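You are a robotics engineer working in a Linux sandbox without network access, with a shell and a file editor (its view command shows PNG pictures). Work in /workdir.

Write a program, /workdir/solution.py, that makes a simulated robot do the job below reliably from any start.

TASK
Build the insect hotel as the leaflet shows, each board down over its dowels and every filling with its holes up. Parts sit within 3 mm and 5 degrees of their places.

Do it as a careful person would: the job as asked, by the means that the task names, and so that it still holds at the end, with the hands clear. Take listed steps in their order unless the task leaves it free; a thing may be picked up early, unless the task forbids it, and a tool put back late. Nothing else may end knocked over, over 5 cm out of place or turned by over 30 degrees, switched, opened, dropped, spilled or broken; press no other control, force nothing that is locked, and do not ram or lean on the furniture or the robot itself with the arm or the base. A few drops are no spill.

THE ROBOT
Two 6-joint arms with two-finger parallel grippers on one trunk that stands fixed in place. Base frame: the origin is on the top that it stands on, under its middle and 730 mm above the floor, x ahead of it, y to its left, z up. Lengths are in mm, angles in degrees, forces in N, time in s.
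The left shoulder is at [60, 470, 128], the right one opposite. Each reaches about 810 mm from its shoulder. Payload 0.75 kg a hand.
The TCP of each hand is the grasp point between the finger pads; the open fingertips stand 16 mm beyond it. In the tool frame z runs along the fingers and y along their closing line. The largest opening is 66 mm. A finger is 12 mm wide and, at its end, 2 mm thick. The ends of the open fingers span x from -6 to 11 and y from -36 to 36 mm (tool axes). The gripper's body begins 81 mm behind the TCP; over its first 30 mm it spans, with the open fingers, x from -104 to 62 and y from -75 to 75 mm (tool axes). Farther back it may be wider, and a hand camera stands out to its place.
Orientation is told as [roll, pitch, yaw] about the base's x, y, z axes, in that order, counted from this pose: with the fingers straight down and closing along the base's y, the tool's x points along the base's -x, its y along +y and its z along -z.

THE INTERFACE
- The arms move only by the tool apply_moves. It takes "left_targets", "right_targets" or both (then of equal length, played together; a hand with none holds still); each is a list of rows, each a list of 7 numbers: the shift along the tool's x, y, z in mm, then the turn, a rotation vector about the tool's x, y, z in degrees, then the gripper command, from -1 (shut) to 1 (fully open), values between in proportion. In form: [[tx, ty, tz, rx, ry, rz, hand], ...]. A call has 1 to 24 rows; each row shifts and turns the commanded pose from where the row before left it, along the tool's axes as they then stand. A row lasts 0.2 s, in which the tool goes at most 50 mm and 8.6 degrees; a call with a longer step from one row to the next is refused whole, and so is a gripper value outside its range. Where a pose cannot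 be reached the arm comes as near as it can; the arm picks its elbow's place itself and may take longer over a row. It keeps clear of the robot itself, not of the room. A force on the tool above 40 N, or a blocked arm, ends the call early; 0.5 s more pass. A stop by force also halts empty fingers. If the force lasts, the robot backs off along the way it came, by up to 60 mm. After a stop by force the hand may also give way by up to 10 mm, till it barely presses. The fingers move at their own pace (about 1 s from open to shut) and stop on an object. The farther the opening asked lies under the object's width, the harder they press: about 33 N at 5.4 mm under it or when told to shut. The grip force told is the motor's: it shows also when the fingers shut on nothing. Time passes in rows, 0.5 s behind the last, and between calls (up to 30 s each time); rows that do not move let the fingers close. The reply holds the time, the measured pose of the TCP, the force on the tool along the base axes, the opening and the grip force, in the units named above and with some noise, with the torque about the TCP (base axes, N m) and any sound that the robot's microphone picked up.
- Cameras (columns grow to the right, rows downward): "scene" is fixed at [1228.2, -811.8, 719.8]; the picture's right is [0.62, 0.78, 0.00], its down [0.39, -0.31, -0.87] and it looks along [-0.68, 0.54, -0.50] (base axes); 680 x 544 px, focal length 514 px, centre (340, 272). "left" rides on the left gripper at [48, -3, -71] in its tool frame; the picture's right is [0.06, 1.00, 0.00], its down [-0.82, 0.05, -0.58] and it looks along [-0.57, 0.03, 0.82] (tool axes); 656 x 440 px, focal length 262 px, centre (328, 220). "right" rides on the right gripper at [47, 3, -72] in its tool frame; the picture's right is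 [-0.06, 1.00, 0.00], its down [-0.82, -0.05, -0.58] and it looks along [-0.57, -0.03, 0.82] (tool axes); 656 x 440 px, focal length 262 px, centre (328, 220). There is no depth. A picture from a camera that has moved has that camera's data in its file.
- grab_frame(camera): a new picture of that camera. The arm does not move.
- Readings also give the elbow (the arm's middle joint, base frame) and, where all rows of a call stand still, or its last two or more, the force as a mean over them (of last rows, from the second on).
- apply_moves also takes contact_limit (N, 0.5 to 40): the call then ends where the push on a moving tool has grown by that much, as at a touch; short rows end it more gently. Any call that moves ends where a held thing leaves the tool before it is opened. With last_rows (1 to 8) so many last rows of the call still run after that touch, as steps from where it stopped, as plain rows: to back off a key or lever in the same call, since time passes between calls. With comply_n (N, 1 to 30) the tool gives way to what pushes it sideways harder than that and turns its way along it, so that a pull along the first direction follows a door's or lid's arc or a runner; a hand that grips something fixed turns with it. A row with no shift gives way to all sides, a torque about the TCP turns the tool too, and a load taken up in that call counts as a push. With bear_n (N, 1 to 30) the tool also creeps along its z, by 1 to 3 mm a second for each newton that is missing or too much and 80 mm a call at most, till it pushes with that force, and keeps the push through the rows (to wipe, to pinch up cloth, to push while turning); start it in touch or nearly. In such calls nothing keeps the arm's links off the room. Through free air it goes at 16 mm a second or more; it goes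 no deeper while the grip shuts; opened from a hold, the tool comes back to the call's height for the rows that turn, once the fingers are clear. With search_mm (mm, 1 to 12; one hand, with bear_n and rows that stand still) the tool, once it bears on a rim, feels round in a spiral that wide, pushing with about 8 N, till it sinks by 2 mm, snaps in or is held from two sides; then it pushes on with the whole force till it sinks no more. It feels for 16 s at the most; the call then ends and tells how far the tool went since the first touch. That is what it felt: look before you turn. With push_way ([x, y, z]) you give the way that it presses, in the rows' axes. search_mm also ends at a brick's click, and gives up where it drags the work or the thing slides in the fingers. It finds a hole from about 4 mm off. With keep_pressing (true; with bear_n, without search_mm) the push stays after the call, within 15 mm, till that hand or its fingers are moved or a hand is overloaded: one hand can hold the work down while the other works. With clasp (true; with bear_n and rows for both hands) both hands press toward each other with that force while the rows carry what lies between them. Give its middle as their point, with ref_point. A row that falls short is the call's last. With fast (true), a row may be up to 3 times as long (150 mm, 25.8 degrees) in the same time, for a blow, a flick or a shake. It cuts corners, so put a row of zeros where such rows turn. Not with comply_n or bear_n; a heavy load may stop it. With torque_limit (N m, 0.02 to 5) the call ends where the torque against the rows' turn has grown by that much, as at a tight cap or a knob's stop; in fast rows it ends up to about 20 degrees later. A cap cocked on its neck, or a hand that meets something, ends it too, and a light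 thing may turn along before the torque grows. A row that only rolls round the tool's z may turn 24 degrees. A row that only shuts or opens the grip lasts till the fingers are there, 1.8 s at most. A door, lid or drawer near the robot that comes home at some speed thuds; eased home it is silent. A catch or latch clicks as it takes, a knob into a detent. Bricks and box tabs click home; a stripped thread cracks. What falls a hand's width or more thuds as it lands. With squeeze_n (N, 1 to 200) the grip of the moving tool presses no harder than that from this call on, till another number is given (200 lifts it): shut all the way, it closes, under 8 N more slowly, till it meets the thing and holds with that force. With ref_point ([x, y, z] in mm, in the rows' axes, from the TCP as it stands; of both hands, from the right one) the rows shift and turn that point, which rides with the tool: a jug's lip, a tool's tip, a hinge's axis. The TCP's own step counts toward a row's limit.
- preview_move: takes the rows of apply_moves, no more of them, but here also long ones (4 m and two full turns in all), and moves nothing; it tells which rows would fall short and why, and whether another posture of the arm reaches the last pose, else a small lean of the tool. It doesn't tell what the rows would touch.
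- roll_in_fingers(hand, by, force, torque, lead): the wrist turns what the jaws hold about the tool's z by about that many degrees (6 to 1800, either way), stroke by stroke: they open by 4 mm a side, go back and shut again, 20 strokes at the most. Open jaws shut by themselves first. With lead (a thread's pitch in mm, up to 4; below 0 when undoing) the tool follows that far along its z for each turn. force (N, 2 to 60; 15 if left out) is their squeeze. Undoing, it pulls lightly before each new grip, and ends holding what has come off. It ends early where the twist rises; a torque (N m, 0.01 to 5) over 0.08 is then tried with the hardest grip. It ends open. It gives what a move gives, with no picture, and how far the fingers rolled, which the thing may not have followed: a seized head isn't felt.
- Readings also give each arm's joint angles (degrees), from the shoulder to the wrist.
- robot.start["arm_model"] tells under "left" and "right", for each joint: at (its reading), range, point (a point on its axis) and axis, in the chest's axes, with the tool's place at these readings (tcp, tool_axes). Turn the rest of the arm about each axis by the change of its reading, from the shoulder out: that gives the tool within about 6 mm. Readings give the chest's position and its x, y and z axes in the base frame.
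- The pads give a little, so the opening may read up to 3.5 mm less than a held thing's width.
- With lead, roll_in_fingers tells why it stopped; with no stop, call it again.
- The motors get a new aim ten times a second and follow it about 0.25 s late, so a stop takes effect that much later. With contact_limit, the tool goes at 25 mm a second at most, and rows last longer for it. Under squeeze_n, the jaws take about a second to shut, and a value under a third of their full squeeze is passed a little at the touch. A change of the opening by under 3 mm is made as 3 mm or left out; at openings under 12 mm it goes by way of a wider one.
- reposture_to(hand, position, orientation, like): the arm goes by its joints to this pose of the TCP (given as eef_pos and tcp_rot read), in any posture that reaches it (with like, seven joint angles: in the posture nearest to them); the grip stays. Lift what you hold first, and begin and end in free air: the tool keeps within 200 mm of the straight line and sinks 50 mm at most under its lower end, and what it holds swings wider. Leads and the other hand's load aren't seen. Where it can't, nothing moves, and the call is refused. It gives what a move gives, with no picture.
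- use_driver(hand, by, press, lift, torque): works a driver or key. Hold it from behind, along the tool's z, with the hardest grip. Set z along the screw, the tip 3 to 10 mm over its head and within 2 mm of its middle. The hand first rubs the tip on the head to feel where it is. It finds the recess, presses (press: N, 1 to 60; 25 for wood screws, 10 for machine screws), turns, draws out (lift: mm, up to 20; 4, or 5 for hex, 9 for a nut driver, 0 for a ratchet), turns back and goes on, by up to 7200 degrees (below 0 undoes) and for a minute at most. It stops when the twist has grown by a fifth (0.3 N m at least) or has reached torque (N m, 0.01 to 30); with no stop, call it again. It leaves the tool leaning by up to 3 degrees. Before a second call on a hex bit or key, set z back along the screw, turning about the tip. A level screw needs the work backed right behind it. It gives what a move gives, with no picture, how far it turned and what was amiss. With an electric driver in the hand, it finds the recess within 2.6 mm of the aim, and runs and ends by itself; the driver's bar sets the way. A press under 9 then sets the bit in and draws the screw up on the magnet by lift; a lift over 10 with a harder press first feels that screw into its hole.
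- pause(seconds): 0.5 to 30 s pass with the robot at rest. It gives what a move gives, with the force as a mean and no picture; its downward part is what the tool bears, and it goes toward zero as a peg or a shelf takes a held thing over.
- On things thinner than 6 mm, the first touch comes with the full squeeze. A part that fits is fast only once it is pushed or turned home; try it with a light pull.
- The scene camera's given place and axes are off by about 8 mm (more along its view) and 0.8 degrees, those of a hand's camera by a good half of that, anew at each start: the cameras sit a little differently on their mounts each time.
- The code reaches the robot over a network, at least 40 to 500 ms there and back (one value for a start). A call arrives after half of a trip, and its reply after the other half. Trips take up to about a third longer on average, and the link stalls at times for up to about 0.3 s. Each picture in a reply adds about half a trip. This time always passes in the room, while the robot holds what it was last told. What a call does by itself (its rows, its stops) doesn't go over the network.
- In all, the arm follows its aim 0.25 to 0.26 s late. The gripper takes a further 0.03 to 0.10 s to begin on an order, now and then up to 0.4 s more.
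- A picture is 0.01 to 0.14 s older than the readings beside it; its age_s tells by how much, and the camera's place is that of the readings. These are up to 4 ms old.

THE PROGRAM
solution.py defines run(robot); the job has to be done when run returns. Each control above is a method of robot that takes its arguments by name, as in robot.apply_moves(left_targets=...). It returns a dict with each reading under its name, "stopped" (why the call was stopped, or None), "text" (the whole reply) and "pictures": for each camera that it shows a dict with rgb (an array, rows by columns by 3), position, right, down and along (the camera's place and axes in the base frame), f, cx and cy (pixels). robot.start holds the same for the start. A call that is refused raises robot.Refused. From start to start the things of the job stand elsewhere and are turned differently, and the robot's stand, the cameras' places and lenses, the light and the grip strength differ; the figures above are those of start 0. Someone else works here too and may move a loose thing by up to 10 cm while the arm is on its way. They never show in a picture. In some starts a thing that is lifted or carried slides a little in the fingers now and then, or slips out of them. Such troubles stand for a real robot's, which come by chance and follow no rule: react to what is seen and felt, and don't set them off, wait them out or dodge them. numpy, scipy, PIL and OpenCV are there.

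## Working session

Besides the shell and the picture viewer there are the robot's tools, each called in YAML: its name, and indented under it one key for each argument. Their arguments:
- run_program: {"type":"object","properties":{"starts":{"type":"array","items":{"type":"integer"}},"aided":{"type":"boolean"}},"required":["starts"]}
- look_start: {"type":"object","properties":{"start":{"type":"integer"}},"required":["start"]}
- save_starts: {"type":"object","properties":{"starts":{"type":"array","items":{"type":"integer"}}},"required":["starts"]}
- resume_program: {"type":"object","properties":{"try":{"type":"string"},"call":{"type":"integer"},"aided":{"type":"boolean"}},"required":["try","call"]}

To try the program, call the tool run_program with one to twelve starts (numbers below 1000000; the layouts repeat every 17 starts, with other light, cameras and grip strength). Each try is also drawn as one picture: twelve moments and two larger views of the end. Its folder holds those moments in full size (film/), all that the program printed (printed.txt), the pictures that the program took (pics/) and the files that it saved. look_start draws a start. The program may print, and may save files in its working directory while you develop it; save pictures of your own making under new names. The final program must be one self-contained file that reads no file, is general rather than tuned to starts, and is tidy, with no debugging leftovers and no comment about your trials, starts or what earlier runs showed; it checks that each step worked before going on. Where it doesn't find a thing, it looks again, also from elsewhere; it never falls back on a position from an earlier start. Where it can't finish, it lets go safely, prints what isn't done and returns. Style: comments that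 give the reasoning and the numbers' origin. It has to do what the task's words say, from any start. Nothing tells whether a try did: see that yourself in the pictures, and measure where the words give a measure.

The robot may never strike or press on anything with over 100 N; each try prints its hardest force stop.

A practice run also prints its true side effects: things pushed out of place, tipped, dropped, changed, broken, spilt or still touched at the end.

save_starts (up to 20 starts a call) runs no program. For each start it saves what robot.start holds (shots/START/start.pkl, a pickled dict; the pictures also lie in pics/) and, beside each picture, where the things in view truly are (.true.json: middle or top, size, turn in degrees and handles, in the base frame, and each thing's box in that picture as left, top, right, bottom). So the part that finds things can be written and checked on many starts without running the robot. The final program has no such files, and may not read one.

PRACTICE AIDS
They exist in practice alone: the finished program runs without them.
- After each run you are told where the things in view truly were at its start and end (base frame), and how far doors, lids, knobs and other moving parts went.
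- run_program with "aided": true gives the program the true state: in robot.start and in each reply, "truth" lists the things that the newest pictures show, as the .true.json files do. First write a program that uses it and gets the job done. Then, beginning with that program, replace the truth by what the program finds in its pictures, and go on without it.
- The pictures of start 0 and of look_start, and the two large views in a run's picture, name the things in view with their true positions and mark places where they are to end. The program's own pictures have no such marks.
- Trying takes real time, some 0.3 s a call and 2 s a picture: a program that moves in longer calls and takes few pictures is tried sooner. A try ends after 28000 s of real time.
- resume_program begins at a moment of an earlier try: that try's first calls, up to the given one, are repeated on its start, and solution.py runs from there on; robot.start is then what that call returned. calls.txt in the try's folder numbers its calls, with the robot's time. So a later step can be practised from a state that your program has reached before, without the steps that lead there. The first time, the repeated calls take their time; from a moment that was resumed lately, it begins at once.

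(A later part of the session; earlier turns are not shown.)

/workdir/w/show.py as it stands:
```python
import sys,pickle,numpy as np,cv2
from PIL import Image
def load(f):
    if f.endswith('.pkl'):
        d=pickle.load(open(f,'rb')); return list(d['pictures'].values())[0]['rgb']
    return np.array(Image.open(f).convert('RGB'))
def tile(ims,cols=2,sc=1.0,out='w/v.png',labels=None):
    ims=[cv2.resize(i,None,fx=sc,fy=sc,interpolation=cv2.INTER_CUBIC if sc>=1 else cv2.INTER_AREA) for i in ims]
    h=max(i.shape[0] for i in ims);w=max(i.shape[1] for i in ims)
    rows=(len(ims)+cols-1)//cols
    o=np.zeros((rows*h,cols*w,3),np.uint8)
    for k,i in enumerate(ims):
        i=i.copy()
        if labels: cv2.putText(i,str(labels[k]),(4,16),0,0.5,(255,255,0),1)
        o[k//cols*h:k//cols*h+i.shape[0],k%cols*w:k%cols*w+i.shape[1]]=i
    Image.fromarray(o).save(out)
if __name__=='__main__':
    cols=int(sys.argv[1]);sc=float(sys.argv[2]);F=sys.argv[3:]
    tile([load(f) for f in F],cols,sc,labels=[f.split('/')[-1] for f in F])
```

run_program:
  starts: [3,4,9,11]

```text
start 3: the program ran to its end; ended at 1011 s after 605 calls; force stops 0; side effects: ih wall b is still touched; picture: runs/028_start3/film.png
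truly, at the start (base frame, mm): hotel back board middle [509.0, -101.0, 12.0], turned 96.0 degrees; hotel side board middle [574.0, -427.0, 37.0], turned 88.0 degrees; hotel side board middle [406.0, -421.0, 37.0], turned 88.0 degrees; hotel cross board middle [490.0, -424.0, 37.0], turned 88.0 degrees; hotel cross board middle [658.0, -429.0, 37.0], turned 88.0 degrees; hotel divider middle [596.0, -295.0, 37.0], turned 88.0 degrees; hotel divider middle [486.0, -292.0, 37.0], turned 88.0 degrees; hotel ceiling board middle [532.0, -425.0, 37.0], turned 88.0 degrees; long roof board middle [448.0, -423.0, 41.0], turned 88.0 degrees; short roof board middle [616.0, -428.0, 41.0], turned 88.0 degrees; drilled nest block middle [621.0, 166.0, 34.0], turned 113.0 degrees; drilled nest block middle [470.0, 309.0, 34.0], turned 149.0 degrees; clay nest brick middle [619.0, 324.0, 34.0], turned 30.0 degrees; clay nest brick middle [397.0, 231.0, 34.0], turned 98.0 degrees; reed bundle middle [686.0, 246.0, 13.0], turned 87.0 degrees; reed bundle middle [554.0, 76.0, 25.0], turned 149.0 degrees
truly, at the end (base frame, mm): hotel back board middle [446.0, -126.0, 12.0], turned 99.0 degrees; hotel side board middle [507.0, -183.0, 40.0], turned 9.0 degrees; hotel side board middle [485.0, -53.0, 40.0], turned 9.0 degrees; hotel cross board middle [555.0, -108.0, 40.0], turned 99.0 degrees; hotel cross board middle [490.0, -119.0, 40.0], turned 99.0 degrees; hotel divider middle [523.0, -113.0, 40.0], turned 9.0 degrees; hotel divider middle [524.0, -114.0, 115.0], turned 8.0 degrees; hotel ceiling board middle [532.0, -425.0, 37.0], turned 88.0 degrees; long roof board middle [448.0, -423.0, 41.0], turned 88.0 degrees; short roof board middle [616.0, -428.0, 41.0], turned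 88.0 degrees; drilled nest block middle [621.0, 166.0, 34.0], turned 113.0 degrees; drilled nest block middle [470.0, 309.0, 34.0], turned 149.0 degrees; clay nest brick middle [619.0, 324.0, 34.0], turned 30.0 degrees; clay nest brick middle [397.0, 231.0, 34.0], turned 98.0 degrees; reed bundle middle [686.0, 246.0, 13.0], turned 87.0 degrees; reed bundle middle [554.0, 76.0, 25.0], turned 149.0 degrees
found 18 {} 2
TROUBLE 0 the hotel is not where it was
TROUBLE 1 the side is not in its place
TROUBLE 4 the divider is not in its place
TROUBLE 4 the divider does not go in
TROUBLE 4 the divider does not go in
HALT 4

start 4: the program ran to its end; ended at 486 s after 288 calls; force stops 0; side effects: ih wall a is still touched; ih wall a does not stay where it was left; picture: runs/028_start4/film.png
truly, at the start (base frame, mm): hotel back board middle [403.0, -2.0, 12.0], turned -29.0 degrees; hotel side board middle [179.0, -266.0, 37.0], turned 43.0 degrees; hotel side board middle [65.0, -144.0, 37.0], turned 43.0 degrees; hotel cross board middle [122.0, -205.0, 37.0], turned 43.0 degrees; hotel cross board middle [237.0, -327.0, 37.0], turned 43.0 degrees; hotel divider middle [288.0, -189.0, 37.0], turned 43.0 degrees; hotel divider middle [213.0, -109.0, 37.0], turned 43.0 degrees; hotel ceiling board middle [151.0, -235.0, 37.0], turned 43.0 degrees; long roof board middle [93.0, -174.0, 41.0], turned 43.0 degrees; short roof board middle [208.0, -297.0, 41.0], turned 43.0 degrees; drilled nest block middle [657.0, 74.0, 34.0], turned -133.0 degrees; drilled nest block middle [674.0, 321.0, 34.0], turned -83.0 degrees; clay nest brick middle [715.0, 226.0, 34.0], turned -70.0 degrees; clay nest brick middle [574.0, 317.0, 34.0], turned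 -96.0 degrees; reed bundle middle [704.0, 140.0, 34.0], turned -177.0 degrees; reed bundle middle [541.0, 163.0, 34.0], turned -175.0 degrees
truly, at the end (base frame, mm): hotel back board middle [379.0, -33.0, 12.0], turned -117.0 degrees; hotel side board middle [364.0, 49.0, 40.0], turned -27.0 degrees; hotel side board middle [304.0, -69.0, 40.0], turned -27.0 degrees; hotel cross board middle [339.0, -12.0, 40.0], turned 63.0 degrees; hotel cross board middle [281.0, 18.0, 40.0], turned 63.0 degrees; hotel divider middle [-155.0, -41.0, 116.0], turned 119.0 degrees; hotel divider middle [213.0, -109.0, 37.0], turned 43.0 degrees; hotel ceiling board middle [151.0, -235.0, 37.0], turned 43.0 degrees; long roof board middle [93.0, -174.0, 41.0], turned 43.0 degrees; short roof board middle [208.0, -297.0, 41.0], turned 43.0 degrees; drilled nest block middle [657.0, 74.0, 34.0], turned -133.0 degrees; drilled nest block middle [674.0, 321.0, 34.0], turned -83.0 degrees; clay nest brick middle [715.0, 226.0, 34.0], turned -70.0 degrees; clay nest brick middle [574.0, 317.0, 34.0], turned -96.0 degrees; reed bundle middle [704.0, 140.0, 34.0], turned -177.0 degrees; reed bundle middle [541.0, 163.0, 34.0], turned -175.0 degrees
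found 18 {} 2
TROUBLE 4 the divider does not show in the fingers as it should
TROUBLE 4 the divider does not show in the fingers as it should
TROUBLE 4 the divider does not show in the fingers as it should
TROUBLE 4 the divider does not show in the fingers as it should
TROUBLE 4 the divider does not show in the fingers as it should
HALT 4

start 9: the program ran to its end; ended at 687 s after 264 calls; force stops 0; side effects: none; picture: runs/028_start9/film.png
truly, at the start (base frame, mm): hotel back board middle [510.0, -11.0, 12.0], turned 90.0 degrees; hotel side board middle [621.0, -346.0, 37.0], turned 94.0 degrees; hotel side board middle [453.0, -357.0, 37.0], turned 94.0 degrees; hotel cross board middle [537.0, -351.0, 37.0], turned 94.0 degrees; hotel cross board middle [705.0, -341.0, 37.0], turned 94.0 degrees; hotel divider middle [631.0, -213.0, 37.0], turned 94.0 degrees; hotel divider middle [521.0, -220.0, 37.0], turned 94.0 degrees; hotel ceiling board middle [579.0, -349.0, 37.0], turned 94.0 degrees; long roof board middle [495.0, -354.0, 41.0], turned 94.0 degrees; short roof board middle [663.0, -344.0, 41.0], turned 94.0 degrees; drilled nest block middle [683.0, 157.0, 34.0], turned -96.0 degrees; drilled nest block middle [556.0, 370.0, 34.0], turned 19.0 degrees; clay nest brick middle [479.0, 389.0, 34.0], turned 60.0 degrees; clay nest brick middle [428.0, 261.0, 32.0], turned 23.0 degrees; reed bundle middle [658.0, 275.0, 34.0], turned 93.0 degrees; reed bundle middle [594.0, 211.0, 34.0], turned -53.0 degrees
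truly, at the end (base frame, mm): hotel back board middle [483.0, -69.0, 12.0], turned 83.0 degrees; hotel side board middle [525.0, -140.0, 40.0], turned -7.0 degrees; hotel side board middle [541.0, -9.0, 40.0], turned 173.0 degrees; hotel cross board middle [537.0, -351.0, 37.0], turned 94.0 degrees; hotel cross board middle [705.0, -341.0, 37.0], turned 94.0 degrees; hotel divider middle [631.0, -213.0, 37.0], turned 94.0 degrees; hotel divider middle [521.0, -220.0, 37.0], turned 94.0 degrees; hotel ceiling board middle [579.0, -349.0, 37.0], turned 94.0 degrees; long roof board middle [495.0, -354.0, 41.0], turned 94.0 degrees; short roof board middle [663.0, -344.0, 41.0], turned 94.0 degrees; drilled nest block middle [683.0, 157.0, 34.0], turned -96.0 degrees; drilled nest block middle [556.0, 370.0, 34.0], turned 19.0 degrees; clay nest brick middle [479.0, 389.0, 34.0], turned 60.0 degrees; clay nest brick middle [428.0, 261.0, 32.0], turned 23.0 degrees; reed bundle middle [658.0, 275.0, 34.0], turned 93.0 degrees; reed bundle middle [594.0, 211.0, 34.0], turned -53.0 degrees
found 18 {} 2
TROUBLE 0 the right arm stopped: stopped in row 6 (right hand): the held thing left the tool; the commanded pose is now the measured one
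TROUBLE 1 the side is not in its place
TROUBLE 1 the side cannot be brought to its place
TROUBLE 1 the side cannot be brought to its place
TROUBLE 1 the side cannot be brought to its place
HALT 1

start 11: the program ran to its end; ended at 1378 s after 773 calls; force stops 0; side effects: none; picture: runs/028_start11/film.png
truly, at the start (base frame, mm): hotel back board middle [401.0, -26.0, 12.0], turned 50.0 degrees; hotel side board middle [198.0, -255.0, 37.0], turned 44.0 degrees; hotel side board middle [81.0, -134.0, 37.0], turned 44.0 degrees; hotel cross board middle [140.0, -195.0, 37.0], turned 44.0 degrees; hotel cross board middle [256.0, -315.0, 37.0], turned 44.0 degrees; hotel divider middle [305.0, -176.0, 37.0], turned 44.0 degrees; hotel divider middle [229.0, -97.0, 37.0], turned 44.0 degrees; hotel ceiling board middle [169.0, -225.0, 37.0], turned 44.0 degrees; long roof board middle [110.0, -165.0, 41.0], turned 44.0 degrees; short roof board middle [227.0, -285.0, 41.0], turned 44.0 degrees; drilled nest block middle [619.0, 121.0, 34.0], turned 114.0 degrees; drilled nest block middle [662.0, 277.0, 34.0], turned 91.0 degrees; clay nest brick middle [722.0, 229.0, 34.0], turned 48.0 degrees; clay nest brick middle [495.0, 320.0, 32.0], turned -69.0 degrees; reed bundle middle [730.0, 135.0, 13.0], turned -133.0 degrees; reed bundle middle [534.0, 125.0, 34.0], turned 153.0 degrees
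truly, at the end (base frame, mm): hotel back board middle [403.0, -12.0, 12.0], turned 113.0 degrees; hotel side board middle [477.0, -52.0, 40.0], turned 23.0 degrees; hotel side board middle [424.0, 69.0, 40.0], turned 23.0 degrees; hotel cross board middle [445.0, 6.0, 40.0], turned 114.0 degrees; hotel cross board middle [505.0, 32.0, 40.0], turned 113.0 degrees; hotel divider middle [475.0, 19.0, 40.0], turned 24.0 degrees; hotel divider middle [414.0, -7.0, 40.0], turned 24.0 degrees; hotel ceiling board middle [384.0, -20.0, 40.0], turned 113.0 degrees; long roof board middle [358.0, -77.0, 44.0], turned -22.0 degrees; short roof board middle [328.0, 6.0, 44.0], turned 68.0 degrees; drilled nest block middle [400.0, 23.0, 37.0], turned 113.0 degrees; drilled nest block middle [489.0, -12.0, 37.0], turned 23.0 degrees; clay nest brick middle [415.0, -43.0, 37.0], turned -66.0 degrees; clay nest brick middle [439.0, -33.0, 37.0], turned 114.0 degrees; reed bundle middle [730.0, 135.0, 13.0], turned -133.0 degrees; reed bundle middle [455.0, 34.0, 37.0], turned 150.0 degrees
found 18 {} 2
TROUBLE 16 the reeds is not where it was
TROUBLE 16 the reeds is not where it was
TROUBLE 16 the reeds is not where it was
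TROUBLE 16 the reeds is not where it was
TROUBLE 16 the reeds is not where it was
HALT 16
```

```bash
cd /workdir; grep -n 'TROUBLE\|RESULT\|STEP' runs/028_start3/log.txt | cut -c1-170; grep -B14 -m1 'TROUBLE' runs/028_start3/log.txt | cut -c1-170
```

```text
1:[0 0s] STEP prepare 0
34:[35 66s] STEP explore 0
51:[66 171s] STEP bring_hotel 0
57:[71 196s] >> TROUBLE 0 the hotel is not where it was
83:[98 237s] STEP advance 0
119:[127 287s] >> RESULT side [-0.1  0.   0.1  0.6  0.1 -0.2] 0.19289438531856717 0.4978902953586498
121:[127 287s] STEP bring_hotel 1
123:[127 287s] STEP advance 1
168:[165 351s] >> RESULT side [ 0.1  0.   0.2 -0.3 -0.  -0. ] 0.18461424658840997 0.43902439024390244
169:[165 351s] >> TROUBLE 1 the side is not in its place
212:[206 418s] >> RESULT side [-0.1  0.1 -0.2  0.1  0.1  0. ] -0.059266286883584485 0.45121951219512196
214:[206 418s] STEP advance 2
262:[246 477s] >> RESULT cross [  1.5  -0.6   0.2 -13.2  -1.3  -0. ] 0.3265234436884441 0.5746268656716418
264:[246 477s] STEP advance 3
323:[295 550s] >> RESULT cross [-1.4 -0.2 -0.2 -0.1  0.4 -0.1] 0.007080739955867443 0.4506172839506173
325:[295 550s] STEP advance 4
442:[395 701s] >> RESULT divider [ 0.8  0.   0.3  0.2  0.3 -0.4] 0.37345362789568526 0.40404040404040403
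443:[395 701s] >> TROUBLE 4 the divider is not in its place
557:[495 850s] >> TROUBLE 4 the divider does not go in
679:[605 1011s] >> TROUBLE 4 the divider does not go in
[51 100s] l travel 13 [489. 220. 245.] err [-0.8  1.1  0.9 -0.1 -0.7  0.1] dq [ -8 -78 115  33 -95 -30] F [ 8.9 -6.3  3.6] op 66.1 
[53 112s] l travel 7 [333. 315. 277.] err [-0.6  0.8  4.4 -0.6  0.   0.1] dq [ 43 -25 -58 -58  53  28] F [ 5.6 -3.4  2.1] op 66.1 
[55 114s] l travel 6 [517. 218. 236.] err [ 2.3  2.3 -7.8  0.6  0.3  0.2] dq [ 19  38  81  41 -64   5] F [-8.4  5.3 -3.8] op 66.1 
[57 134s] l travel 10 [516. 332. 265.] err [-2.1  0.1  4.9 -0.4 -0.2  0.1] dq [  5 -51 -16 -29  33 -10] F [-1.  -0.3 -4. ] op 66.1 
[59 140s] l travel 20 [412. 156. 257.] err [-1.  -3.1 -3.1  0.1  0.1 -0.6] dq [-37  23  25  -1 -38  25] F [ 8.7 -6.7  4.5] op 66.1 
[62 165s] l travel 22 [484. 231. 194.] err [ 2.1  3.7 -3.6  0.4  0.2  0.5] dq [39 30 21 26 -8 -7] F [-0.3 -0.7  1.8] op 66.1 
[65 171s] l travel 24 [485. 248. 198.] err [-0.1  0.3  0.4 -0.3 -0.5 -0.2] dq [  4 -52  74  -5 -78  20] F [ 3.5 -2.8 -1. ] op 66.1 
[66 171s] CHECKPOINT 66
[66 171s] STEP bring_hotel 0
[67 189s] l travel 19 [378. 559. 334.] err [-4.9  2.2  2.9 -1.   0.3  0.1] dq [105 -23 -28 -85 110  61] F [6.9 1.8 4.8] op 66.1 
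[68 194s] r travel 18 [518. -97. 101.] err [  4.7   0.4 -13.2  -1.1  -0.    0.2] dq [   3  340 -416  -84  142  -28] F [-8.2 -6.2 -1.5] op 47.9 
[69 194s] fit 0069_3 hotel [ 7.3  0.3 -0.9  0.1  0.1  0.6] 405 0.91
[70 196s] r travel 2 [511. -94.  59.] err [-1.2 -3.2 -1.5 -0.5  0.4 -0. ] dq [-13 -32  89 -13  10 -11] F [12.3  8.8  0.7] op 47.9 
[71 196s] fit 0071_4 hotel [-2.6  9.5 -4.1  0.7  0.9  2.5] 326 0.02
[71 196s] >> TROUBLE 0 the hotel is not where it was
```

```bash
cd /workdir/runs/028_start3; grep -h 'fit 0127\|fit 0165\|fit 0246\|fit 0395' log.txt; python3 ../../w/show.py 2 1 ov/0069_3.jpg ov/0071_4.jpg $(ls ov/0165_*.jpg | tail -1) $(ls ov/0246_*.jpg | tail -1) $(ls ov/0395_*.jpg | tail -1) $(ls ov/0127_*.jpg | tail -1); ls ov/0165* ov/0246* ov/0395* ov/0127*
```

```text
[127 287s] fit 0127_6 hotel [-0.8 -1.   0.   0.4 -0.2  0.1] 292 0.89
[127 287s] fit 0127_7 side [-0.1  0.   0.1  0.6  0.1 -0.2] 237 0.5
[165 351s] fit 0165_9 hotel [-0.8 -1.  -0.1 -0.3 -0.2  0. ] 457 0.8
[165 351s] fit 0165_0 side [ 0.1  0.   0.2 -0.3 -0.  -0. ] 246 0.44
[246 477s] fit 0246_5 hotel [-1.4 -1.4 -1.3 -0.5  0.6  0.2] 243 0.84
[246 477s] fit 0246_6 cross [  1.5  -0.6   0.2 -13.2  -1.3  -0. ] 134 0.57
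[395 701s] fit 0395_3 hotel [-1.2 -1.2 -0.1 -0.2  0.4 -0.2] 497 0.85
[395 701s] fit 0395_4 divider [ 0.8  0.   0.3  0.2  0.3 -0.4] 99 0.4
ov/0127_6.jpg
ov/0127_7.jpg
ov/0165_0.jpg
ov/0165_9.jpg
ov/0246_5.jpg
ov/0246_6.jpg
ov/0395_3.jpg
ov/0395_4.jpgTraceback (most recent call last):
  File "/workdir/runs/028_start3/../../w/show.py", line 19, in <module>
    tile([load(f) for f in F],cols,sc,labels=[f.split('/')[-1] for f in F])
    ~~~~^^^^^^^^^^^^^^^^^^^^^^^^^^^^^^^^^^^^^^^^^^^^^^^^^^^^^^^^^^^^^^^^^^^
  File "/workdir/runs/028_start3/../../w/show.py", line 16, in tile
    Image.fromarray(o).save(out)
    ~~~~~~~~~~~~~~~~~~~~~~~^^^^^
    fp = builtins.open(filename, "w+b")
FileNotFoundError: [Errno 2] No such file or directory: 'w/v.png'
```

View /workdir/w/v.png

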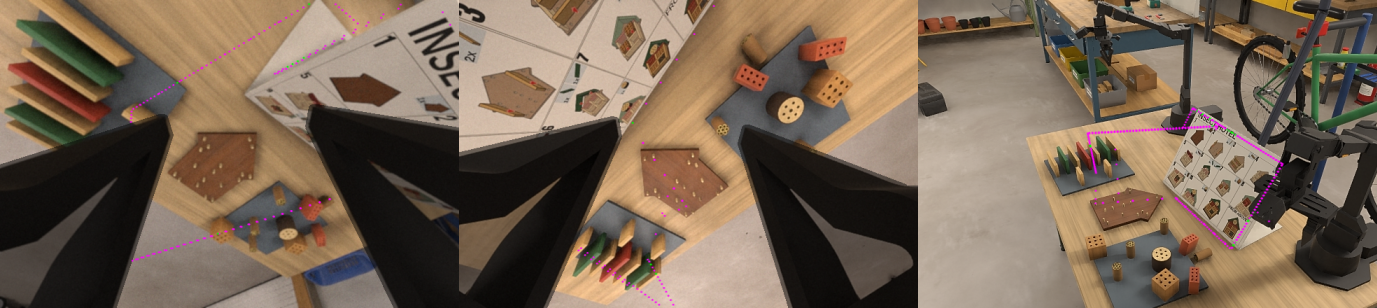

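```bash
cd /workdir; sed -i "s#'w/v.png'#'/workdir/w/v.png'#" w/show.py; cd runs/028_start3; python3 ../../w/show.py 2 1 ov/0069_3.jpg ov/0071_4.jpg ov/0165_0.jpg ov/0246_6.jpg ov/0395_4.jpg ov/0127_7.jpg
```

```text
(no output)
```

View /workdir/w/v.png

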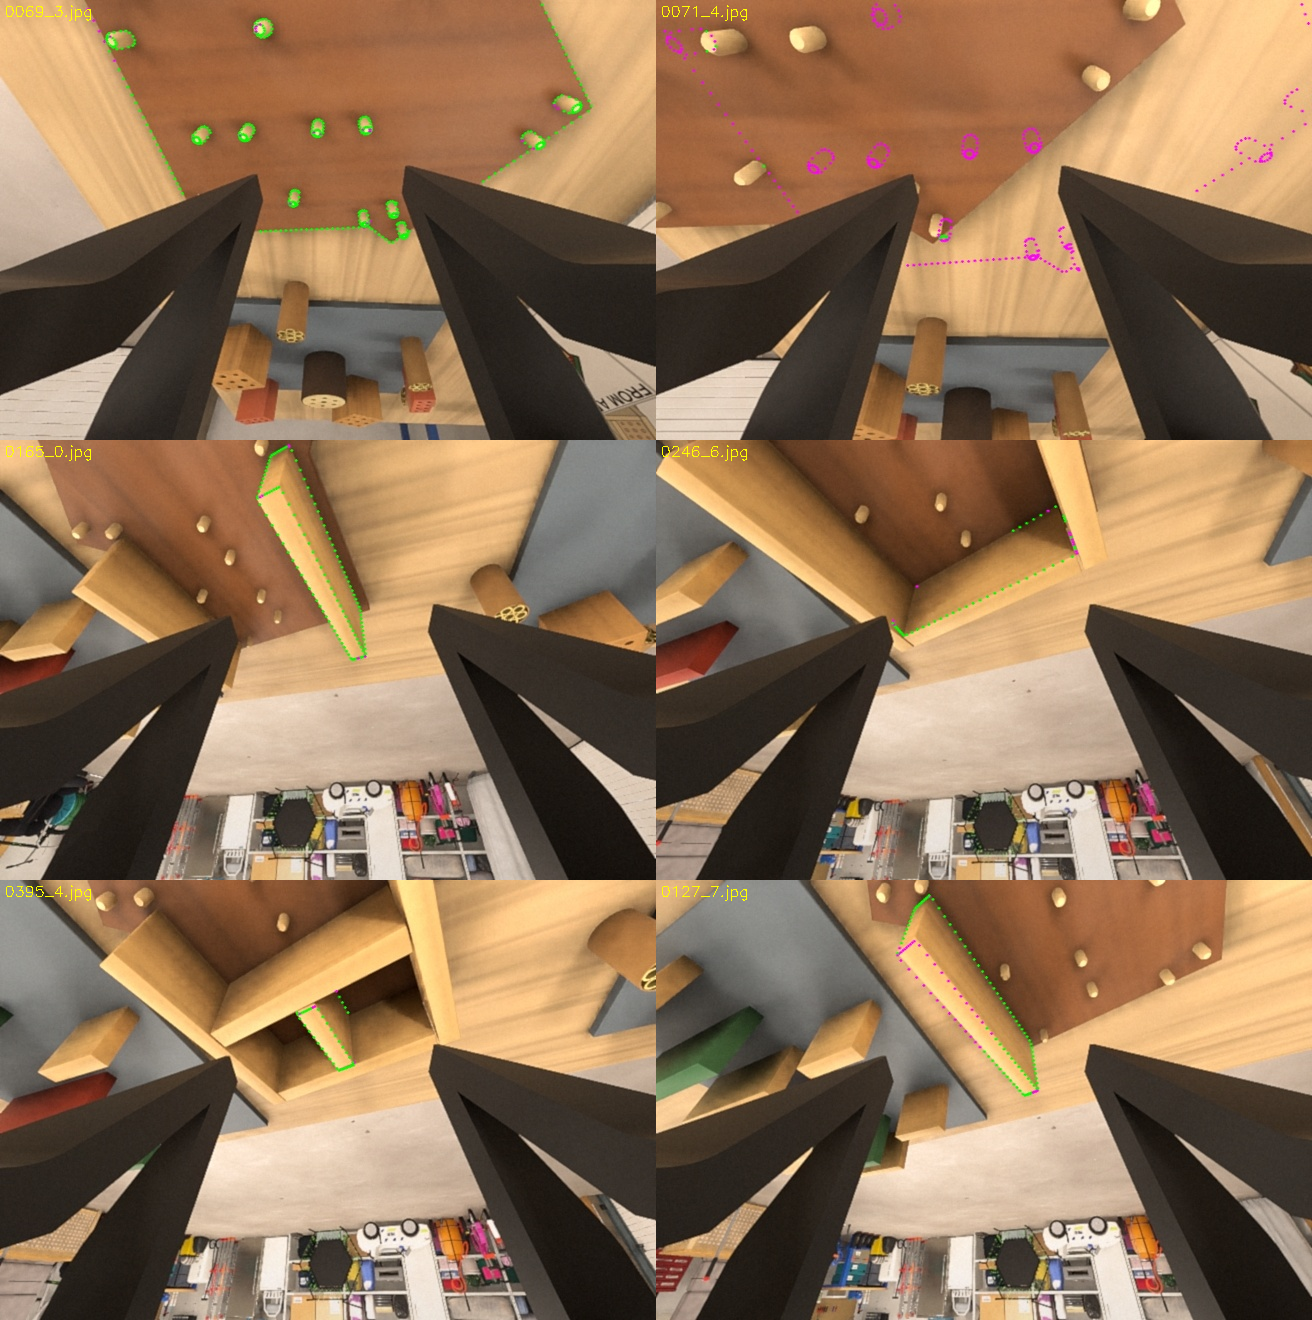

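```bash
cd /workdir/runs/028_start4; grep -n 'RESULT' log.txt | cut -c1-170; grep -B22 -A14 -m1 'TROUBLE' log.txt | cut -c1-170; python3 ../../w/show.py 3 0.7 $(ls ov/*.jpg | tail -9)
```

```text
84:[81 155s] >> RESULT side [-0.2  0.1 -0.2 -0.5  0.1 -0.1] -0.17633519933866637 0.5166666666666667
157:[149 278s] >> RESULT side [  0.5  -0.6  -1.2 -13.3  -0.2  -0. ] -1.7270444458167589 0.4700854700854701
208:[189 338s] >> RESULT cross [ 0.2  0.3  0.5 -0.5 -1.1  0.4] 1.2009322877173219 0.4564102564102564
257:[227 393s] >> RESULT cross [-0.8 -0.2  0.2 -0.1 -0.2 -0.2] 0.38818922260928446 0.5271739130434783
[257 438s] r slide 2 [330.  -3. 125.] err [-1.5 -1.6  1.9  0.1  0.3 -0. ] dq [ -9 -63  88  32 -12 -12] F [ -7.8 -10.4  -2.2] op 10.8 
[258 438s] fit 0258_9 divider [ 0.5 -0.2 -0.1 -0.1  0.1 -0.3] 52 0.52
[258 438s] fit 0258_0 hotel [-0.2 -0.2  0.2  0.1  0.   0. ] 266 0.85
[258 438s] AIM foot [ 2.  -2.9 62.5] up [0.  0.4] yaw -0.3 max 62.7
[259 440s] r settle 4 [334.  -1. 120.] err [ 2.7 -0.2 -1.5 -0.1 -0.4  0.1] dq [-11  36 -48 -40   2 -17] F [2.  2.1 3.1] op 10.8 
[260 442s] r settle 4 [332.  -1. 119.] err [ 0.7 -0.4 -2.2 -0.1  0.3  0.1] dq [-13  30  -7  14   6 -18] F [-1.5 -1.7  2.5] op 10.8 
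[261 444s] r settle 4 [332.  -2. 122.] err [ 1.  -0.7  0.2 -0.1 -0.1 -0.2] dq [-10  -7   6  -9  -4  10] F [1.2 1.1 1.3] op 10.8 
[262 446s] r settle 4 [332.   0. 123.] err [0.3 1.1 1.4 0.  0.1 0.2] dq [   2   48 -114   10   70    8] F [1.4 2.  3.4] op 10.8 
[265 450s] r sink 16.0 True [  2.1  -1.3 -16.    0.3   0.2  -0.5] F [ 5.8  4.5 10.4]
[266 450s] fit 0266_1 divider [ 3.2  0.5  1.4  0.4 -3.8  0.7] 40 0.6
[266 450s] fit 0266_2 hotel [-0.1  0.1  0.   0.  -0.  -0. ] 265 0.65
[266 450s] AIM foot [-0.8 -3.4 45.5] up [-0.3  4.3] yaw 0.6 max 47.5
[267 452s] r slide 3 [336.  -2.  96.] err [ 4.5 -0.6 16.9  1.1 -1.2 -0.2] dq [ -32 -142  -74  -29   56   14] F [7.8 2.7 7.9] op 10.8 
[268 452s] fit 0268_3 divider [ 0.5 -0.   1.8  0.  -1.1  0.3] 35 0.69
[268 452s] fit 0268_4 hotel [-0.5 -0.3 -0.  -0.   0.  -0.2] 231 0.65
[268 452s] AIM foot [-2.3  2.8 36.2] up [1.5 0.6] yaw 0.2 max 36.6
[269 454s] r settle 4 [333.   1.  91.] err [ 2.2  1.5 15.5  2.  -0.4 -0.8] dq [ -41 -168   27   94  -47   11] F [ 6.3 -3.7 28.8] op 11.2 
[270 456s] r settle 4 [332.   2.  88.] err [ 1.7  2.4 12.   1.4 -0.5 -0.3] dq [-15 -97 -47  46  -2  12] F [ 6.8 -1.9 33. ] op 11.2 
[271 458s] r settle 4 [332.   3.  87.] err [ 1.   2.7 11.3  1.2 -0.6 -0.1] dq [  0 -86 -57  24   6   8] F [ 4.5 -4.8 30.7] op 10.8 
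[272 460s] r settle 4 [331.   3.  85.] err [ 0.3  2.7  9.5  1.2 -0.6 -0.1] dq [  6 -91 -13  25 -33   3] F [ 6.3 -1.2 34. ] op 10.8 
[274 462s] r sink 12.0 True [-1.7  1.  -9.6  0.1  0.   0.1] F [ 5.1 -2.8 33.5]
[275 462s] fit 0275_5 divider [-0.9  0.6  1.8  0.9  3.1 -0.4] 32 0.34
[275 462s] >> TROUBLE 4 the divider does not show in the fingers as it should
[276 465s] r rise 8 [319.   8. 147.] err [ -9.    3.3 -43.4  -4.6   2.7   1.3] dq [117 355 190 -56  -1 -25] F [ -8.1 -10.8  -2.8] op 10.8 
[278 474s] r travel 34 [-145.  -49.  105.] err [  1.7  -2.5 -14.5   0.1  -2.4   0.1] dq [  95   95  136 -307 -129  205] F [-1.1 -0.1  1.9] op 10.8 
[279 474s] fit 0279_6 divider [-2.1 -0.   0.2 -0.4 -1.6  0.5] 52 0.13
[279 474s] >> TROUBLE 4 the divider does not show in the fingers as it should
[280 476s] r rise 6 [-146.  -47.  197.] err [-0.4  0.9  6.8  0.   0.6  0.2] dq [ -27  -12 -109   72   93  -64] F [ 0.4 -0.2 -4.7] op 10.8 
[281 478s] r travel 3 [-142.  -43.  116.] err [ 4.1  3.  -3.9 -0.2  0.  -0.7] dq [-63  49   4   8 -36   5] F [-1.4  0.5  2.7] op 10.8 
[282 478s] fit 0282_7 divider [-2.  -0.   0.2 -0.4 -1.4  0.6] 52 0.12
[282 478s] >> TROUBLE 4 the divider does not show in the fingers as it should
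[283 480s] r rise 5 [-142.  -42.  195.] err [ 1.2  0.1  5.   0.3 -0.2 -0. ] dq [ -2 -28 -56 -32  69   6] F [ 0.2  0.1 -3.9] op 10.8 
[284 482s] r travel 3 [-151.  -49.  115.] err [-4.8 -2.5 -4.5 -0.4  0.2  0.3] dq [ 54  43  24  34 -36  14] F [0.  2.  3.6] op 10.8 
[285 482s] fit 0285_8 divider [-2.  -0.1  0.2 -0.5 -1.4  0.6] 52 0.1
[285 482s] >> TROUBLE 4 the divider does not show in the fingers as it should
[286 484s] r rise 5 [-152.  -47.  195.] err [ 0.4  0.2  4.9  0.6 -0.3  0.2] dq [ 14 -37 -36 -51  30   3] F [ 0.2  1.9 -3.6] op 10.8 
[287 486s] r travel 3 [-146.  -46.  116.] err [ 1.   0.4 -3.5 -0.3  0.4 -0.3] dq [-32  27  31  61 -46 -27] F [-1.2  0.6  2.8] op 10.8 
```

View /workdir/w/v.png

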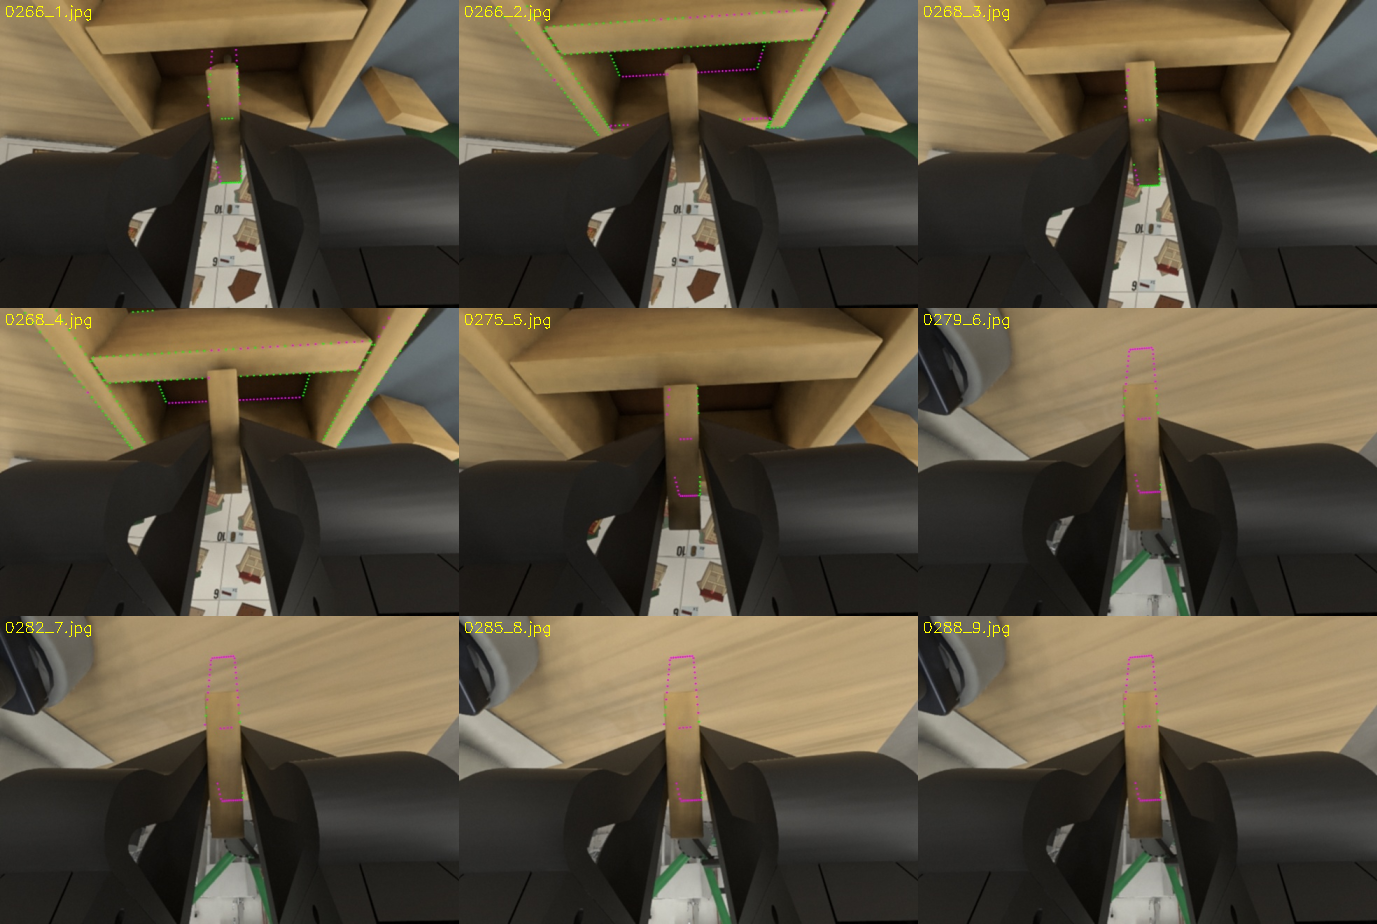

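```bash
cd /workdir/runs/028_start4; sed -n '258,285p' log.txt | grep -v 'settle' | cut -c1-150; echo; cd ../028_start3;  sed -n '325,442p' log.txt | grep  'TAKE\|AIM\|sink\|divider' | cut -c1-150
```

```text
[227 393s] CHECKPOINT 227
[227 393s] STEP advance 4
[227 393s] TAKE divider [ 291.1 -188.2   10.1] [-0. -0.  1.] grip 84 [ 0.  0. 40.] way [ 0.3  0.2 -0.9] skew 0 fam 12
[228 397s] r travel 8 [ 289. -193.  158.] err [-0.3 -2.6  3.3  1.5 -0.3 -0. ] dq [ -67 -135  102  100 -110  -94] F [3.5 5.2 0.5] op 23.0 
[229 397s] fit 0229_9 divider [-0.7 -0.   0.6  0.1  0.1 -0.3] 38 0.97
[230 398s] r travel 2 [ 288. -192.   98.] err [-0.3 -0.9 -4.8 -0.9  0.3  0.3] dq [ 11  72   5 -39  10   4] F [ 0.4 -0.2  3.6] op 23.0 
[231 398s] fit 0231_0 divider [ 1.5 -0.  -2.3 -0.1 -0.  -0. ] 82 0.98
[234 404s] r slide 4 [ 291. -190.   65.] err [ 1.8 -0.3  0.2 -0.3 -0.1 -0.3] dq [ -8  20 -32 -52  31  53] F [1.6 1.5 3. ] op 23.0 
[236 407s] r grip 0 10.8
[237 410s] r rise 7 [ 289. -190.  159.] err [-0.6  0.5  3.   0.3  0.  -0. ] dq [  3 -29 -25  21  30  -4] F [ 1.3  0.3 -4.5] op 10.8 
[238 414s] r travel 18 [368. -21. 148.] err [-0.3  0.7 -6.8 -0.8  0.8  0.5] dq [   6  165 -171   14  122    1] F [ -8.9 -10.7  -3.4] op 10.8 
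[239 414s] fit 0239_1 divider [-0.8  0.1 -0.5  0.1  0.3 -0.4] 58 0.88
[239 414s] fit 0239_2 hotel [ 0.5 -2.6  0.2 -0.4 -0.6 -0.1] 316 0.82
[239 414s] AIM foot [ 1.1 45.3 78.9] up [-0.6 -0.2] yaw 0.1 max 79.1
[240 416s] r slide 3 [326.   4. 141.] err [-1.2  2.6 -2.1 -0.2 -0.2 -0.2] dq [ 36  43 -46 -27 -12  55] F [ 9.2 12.1  2.7] op 10.8 
[241 417s] r slide 2 [329.   1. 130.] err [ 2.  -1.3  0.6  0.4 -0.1  0.1] dq [-30 -37  58  13 -46 -61] F [ 8.1 11.9  2.3] op 10.8 
[242 417s] fit 0242_3 divider [-0.  -0.  -0.  -0.   0.1  0.1] 58 0.91
[242 417s] fit 0242_4 hotel [ 0.4 -0.4 -0.4 -0.   0.1 -0.1] 276 0.84
[242 417s] AIM foot [-0.4  0.8 61.5] up [0.4 0.1] yaw 0.3 max 61.6
[246 424s] r sink 16.0 False [ 0.4  0.  -4.7  0.6 -0.2 -0.1] F [ 7.4 10.7  3.5]
[247 425s] r slide 1 [326.   0. 131.] err [-0.3 -1.1  2.  -0.  -0.4 -0.2] dq [  7 -63  69 -36 -33  13] F [ -8.4 -11.6  -3.2] op 10.8 
[248 425s] fit 0248_5 divider [ 0.   0.1  0.   0.1 -0.1  0.2] 58 0.97
[248 425s] fit 0248_6 hotel [-0.4  0.4  0.  -0.   0.  -0. ] 278 0.85

[295 550s] TAKE divider [ 588.8 -295.4    9.7] [-0. -0.  1.] grip 84 [ 0.  0. 40.] way [ 0.   0.3 -0.9] skew 0 fam 12
[297 556s] fit 0297_4 divider [-1.   0.9  1.5 -0.   0.2 -1. ] 38 0.87
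[299 558s] fit 0299_5 divider [ 1.   0.7 -2.   1.   0.  -0. ] 82 0.95
[306 572s] fit 0306_6 divider [-0.9  0.  -7.3  0.1  1.2  0. ] 59 0.95
[306 572s] AIM foot [-0.8 45.3 79.6] up [ 0.7 -1.1] yaw -0.4 max 80.2
[309 575s] fit 0309_8 divider [-0.   0.  -0.   0.1  0.   0. ] 59 0.95
[309 575s] AIM foot [-0.4 -0.4 59.9] up [0.3 0.3] yaw -0.1 max 60.0
[316 586s] r sink 16.0 False [  3.8   0.2 -10.4   0.5  -1.1   0.3] F [ 8.4  5.5 11.6]
[318 588s] fit 0318_0 divider [-7.3 -0.1  1.1 -0.2  8.4  0.1] 57 0.86
[318 588s] AIM foot [-0.   8.2 64.1] up [-0.1 -8.5] yaw -0.1 max 67.9
[324 598s] r sink 16.0 False [ 2.2  0.1 -5.4  0.2 -0.9 -0.1] F [ 1.1  1.8 11.3]
[326 599s] fit 0326_2 divider [ 1.4  0.   0.2 -0.  -1.8 -0.2] 57 0.89
[326 599s] AIM foot [ 0.2 -0.1 64. ] up [0.  1.3] yaw -0.7 max 64.6
[332 610s] r sink 16.0 False [ 2.8 -0.3 -3.9  0.1 -0.8 -0.2] F [1.5 1.1 8.9]
[334 611s] fit 0334_4 divider [ 0.   0.   0.1  0.  -0.1  0.1] 57 0.89
[334 611s] AIM foot [ 0.5  0.4 62.2] up [-0.1 -0.4] yaw 0.1 max 62.4
[340 621s] r sink 16.0 False [ 3.2  0.6 -2.3  0.2 -1.   0.3] F [ 2.3  2.1 10.9]
[342 622s] fit 0342_6 divider [-0.7 -0.2 -0.3 -0.2  1.2  0.1] 57 0.93
[342 622s] AIM foot [ 1.6  2.9 58.8] up [ 0.5 -1.8] yaw 0.2 max 59.6
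[348 633s] r sink 16.0 False [ 0.9  0.8 -4.7  0.  -0.6  0.4] F [2.7 2.9 8.6]
[351 636s] fit 0351_8 divider [-2.4  0.   0.5  0.   2.3  0. ] 57 0.91
[351 636s] AIM foot [-0.3 42.8 86.9] up [-0.1 -1.6] yaw 0.0 max 87.7
[354 639s] fit 0354_0 divider [-0.1 -0.   0.1  0.   0.  -0. ] 57 0.93
[354 639s] AIM foot [ 1.   1.2 57.6] up [ 0.2 -0.1] yaw -0.3 max 57.6
[361 650s] r sink 16.0 True [ -0.1   0.3 -16.2   0.   -0.    0.2] F [0.9 0.9 2.5]
[362 650s] fit 0362_2 divider [-0.2  0.1 -0.   0.1  0.2 -0. ] 42 0.95
[362 650s] AIM foot [ 1.3  0.9 41.4] up [ 0.1 -0.2] yaw -0.2 max 41.5
[364 652s] fit 0364_4 divider [-0.1  0.   0.1 -0.   0.1  0. ] 30 0.93
[364 652s] AIM foot [-1.3  0.5 16.1] up [ 0.2 -0.4] yaw -0.0 max 16.3
[370 662s] r sink 12.0 False [ 0.5  0.8 -6.6  0.3 -0.5 -0.1] F [-3.4  0.   6.8]
[372 663s] fit 0372_6 divider [-0.9 -0.2  0.2 -0.3  1.   0.1] 32 0.91
[372 663s] AIM foot [ 0.  -0.6 18.4] up [ 0.4 -1.3] yaw -0.2 max 19.0
[378 675s] r sink 12.0 False [ 2.9  1.5 -4.3  0.3 -0.8  0.2] F [-3.1 -0.4  9.9]
[380 676s] fit 0380_8 divider [-1.4  0.1  0.   0.2  1.6  0. ] 30 0.97
[380 676s] AIM foot [-0.3 -0.7 17.5] up [-0.3 -2. ] yaw -0.4 max 18.5
[386 687s] r sink 12.0 True [  0.5  -0.7 -10.6  -0.   -0.2  -0.1] F [1.1 1.4 2.1]
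[387 687s] fit 0387_0 divider [ 0.4  0.2  0.6  0.1 -0.5  0.1] 24 0.92
[387 687s] AIM foot [ 0.4 -0.1  3.8] up [-0.1  0.6] yaw -0.0 max 4.1
[395 701s] fit 0395_4 divider [ 0.8  0.   0.3  0.2  0.3 -0.4] 99 0.4
[395 701s] >> RESULT divider [ 0.8  0.   0.3  0.2  0.3 -0.4] 0.37345362789568526 0.40404040404040403
```

```bash
cd /workdir/runs/028_start11; grep 'RESULT' log.txt | cut -c1-120; grep -B7 'TROUBLE' log.txt | grep -v 'travel\|rise' | cut -c1-170; python3 ../../w/show.py 3 0.7 $(grep 'fit .* reeds' log.txt | tail -9 | awk '{print "ov/"$4".jpg"}')
```

```text
[97 199s] >> RESULT side [-0.2 -0.  -0.4  0.5  0.   0.2] -0.3088300564102724 0.6842105263157895
[143 279s] >> RESULT side [ 0.3  0.2  0.1  0.   0.2 -0.1] 0.28893009581400975 0.504950495049505
[180 338s] >> RESULT cross [ 1.5  0.1 -0.3 -0.1 -0.5 -0. ] 0.010176766311730034 0.49444444444444446
[218 398s] >> RESULT cross [-0.8 -0.1  0.  -0.1 -0.2  0.2] 0.1325426321087093 0.5384615384615384
[276 492s] >> RESULT divider [ 0.9  7.   1.2 -1.8 -2.2 -1.2] 1.832917700756468 0.45054945054945056
[314 555s] >> RESULT divider [-0.6 -0.3  0.9  0.   1.5 -0.3] 1.3123199952366065 0.6541353383458647
[352 615s] >> RESULT ceiling [ 0.1 -0.5 -0.3 -0.9  0.4 -0.2] 0.07389285881184549 0.5497630331753555
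[391 680s] >> RESULT long roof [-0.1 -0.  -0.1  0.1  0.1 -0.1] 0.03677805914230703 0.688
[431 742s] >> RESULT short roof [-0.9 -0.1 -0.1  0.1 -0.  -0.4] -0.09092716292700231 0.7344632768361582
[529 915s] >> RESULT block [ 0.9 -0.1  0.   0.1 -1.   0.6] 0.3628656881819481 0.8472222222222222
[556 964s] >> RESULT block [-0.4 -0.9  0.3 -1.3 -0.4 -0.1] 0.7927820876093605 0.8402777777777778
[587 1027s] >> RESULT brick [-0.9 -3.7  0.3  0.1  0.8 -1.1] 0.492897770904861 0.921875
[635 1109s] >> RESULT brick [-0.5 -1.   0.5 -0.4  1.1  0.2] 0.818487442644475 0.921875
[663 1162s] >> RESULT reeds [-0.1 -0.6 -0.2 -0.2  0.4  0.1] -0.12137967223296187 0.7946428571428571
[692 1215s] >> RESULT reeds [-0.7  1.8  0.3 -0.6  0.1  0.1] 0.3528735589650296 0.7926829268292683
[719 1265s] >> RESULT reeds [-1.6  0.4 -1.  -0.4  2.7 -0.3] -0.7238933148964719 0.7605633802816901
[719 1265s] fit 0719_9 reeds [-1.6  0.4 -1.  -0.4  2.7 -0.3] 71 0.76
[719 1265s] >> RESULT reeds [-1.6  0.4 -1.  -0.4  2.7 -0.3] -0.7238933148964719 0.7605633802816901
[719 1265s] CHECKPOINT 719
[719 1265s] STEP advance 16
[719 1265s] TAKE reeds [748.  113.9  15.1] [-0.7  0.7 -0. ] grip 521 [-0.  -1.9 25. ] way [ 0.6 -0.5 -0.6] skew -10 fam -1
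[721 1270s] fit 0721_0 reeds [-1.1 -2.1 -2.2 -0.4 -0.6  0.1] 18 1.0
[721 1270s] >> TROUBLE 16 the reeds is not where it was
--
[732 1293s] TAKE reeds [748.4 114.2  14.7] [-0.7  0.7 -0. ] grip 521 [-0.  -1.9 25. ] way [ 0.6 -0.5 -0.6] skew -10 fam -1
[734 1297s] fit 0734_1 reeds [-0.7 -0.9 -0.9 -0.6  0.  -0.1] 11 1.0
[734 1297s] >> TROUBLE 16 the reeds is not where it was
--
[745 1320s] TAKE reeds [748.6 114.1  14.5] [-0.7  0.7 -0. ] grip 521 [-0.  -1.9 25. ] way [ 0.6 -0.5 -0.6] skew -10 fam -1
[747 1324s] fit 0747_2 reeds [-0.7 -1.2 -1.4 -0.2  0.1 -0. ] 16 1.0
[747 1324s] >> TROUBLE 16 the reeds is not where it was
--
[758 1346s] TAKE reeds [748.4 114.3  14.7] [-0.7  0.7 -0. ] grip 521 [-0.  -1.9 25. ] way [ 0.6 -0.5 -0.6] skew -10 fam -1
[760 1351s] fit 0760_3 reeds [-0.7 -1.4 -1.7 -0.5 -0.4  0. ] 17 1.0
[760 1351s] >> TROUBLE 16 the reeds is not where it was
--
[771 1373s] TAKE reeds [748.6 114.   14.6] [-0.7  0.7 -0. ] grip 521 [-0.  -1.9 25. ] way [ 0.5 -0.5 -0.6] skew -10 fam -1
[773 1378s] fit 0773_4 reeds [-0.8 -1.2 -1.5  0.   0.  -0. ] 15 1.0
[773 1378s] >> TROUBLE 16 the reeds is not where it was
```

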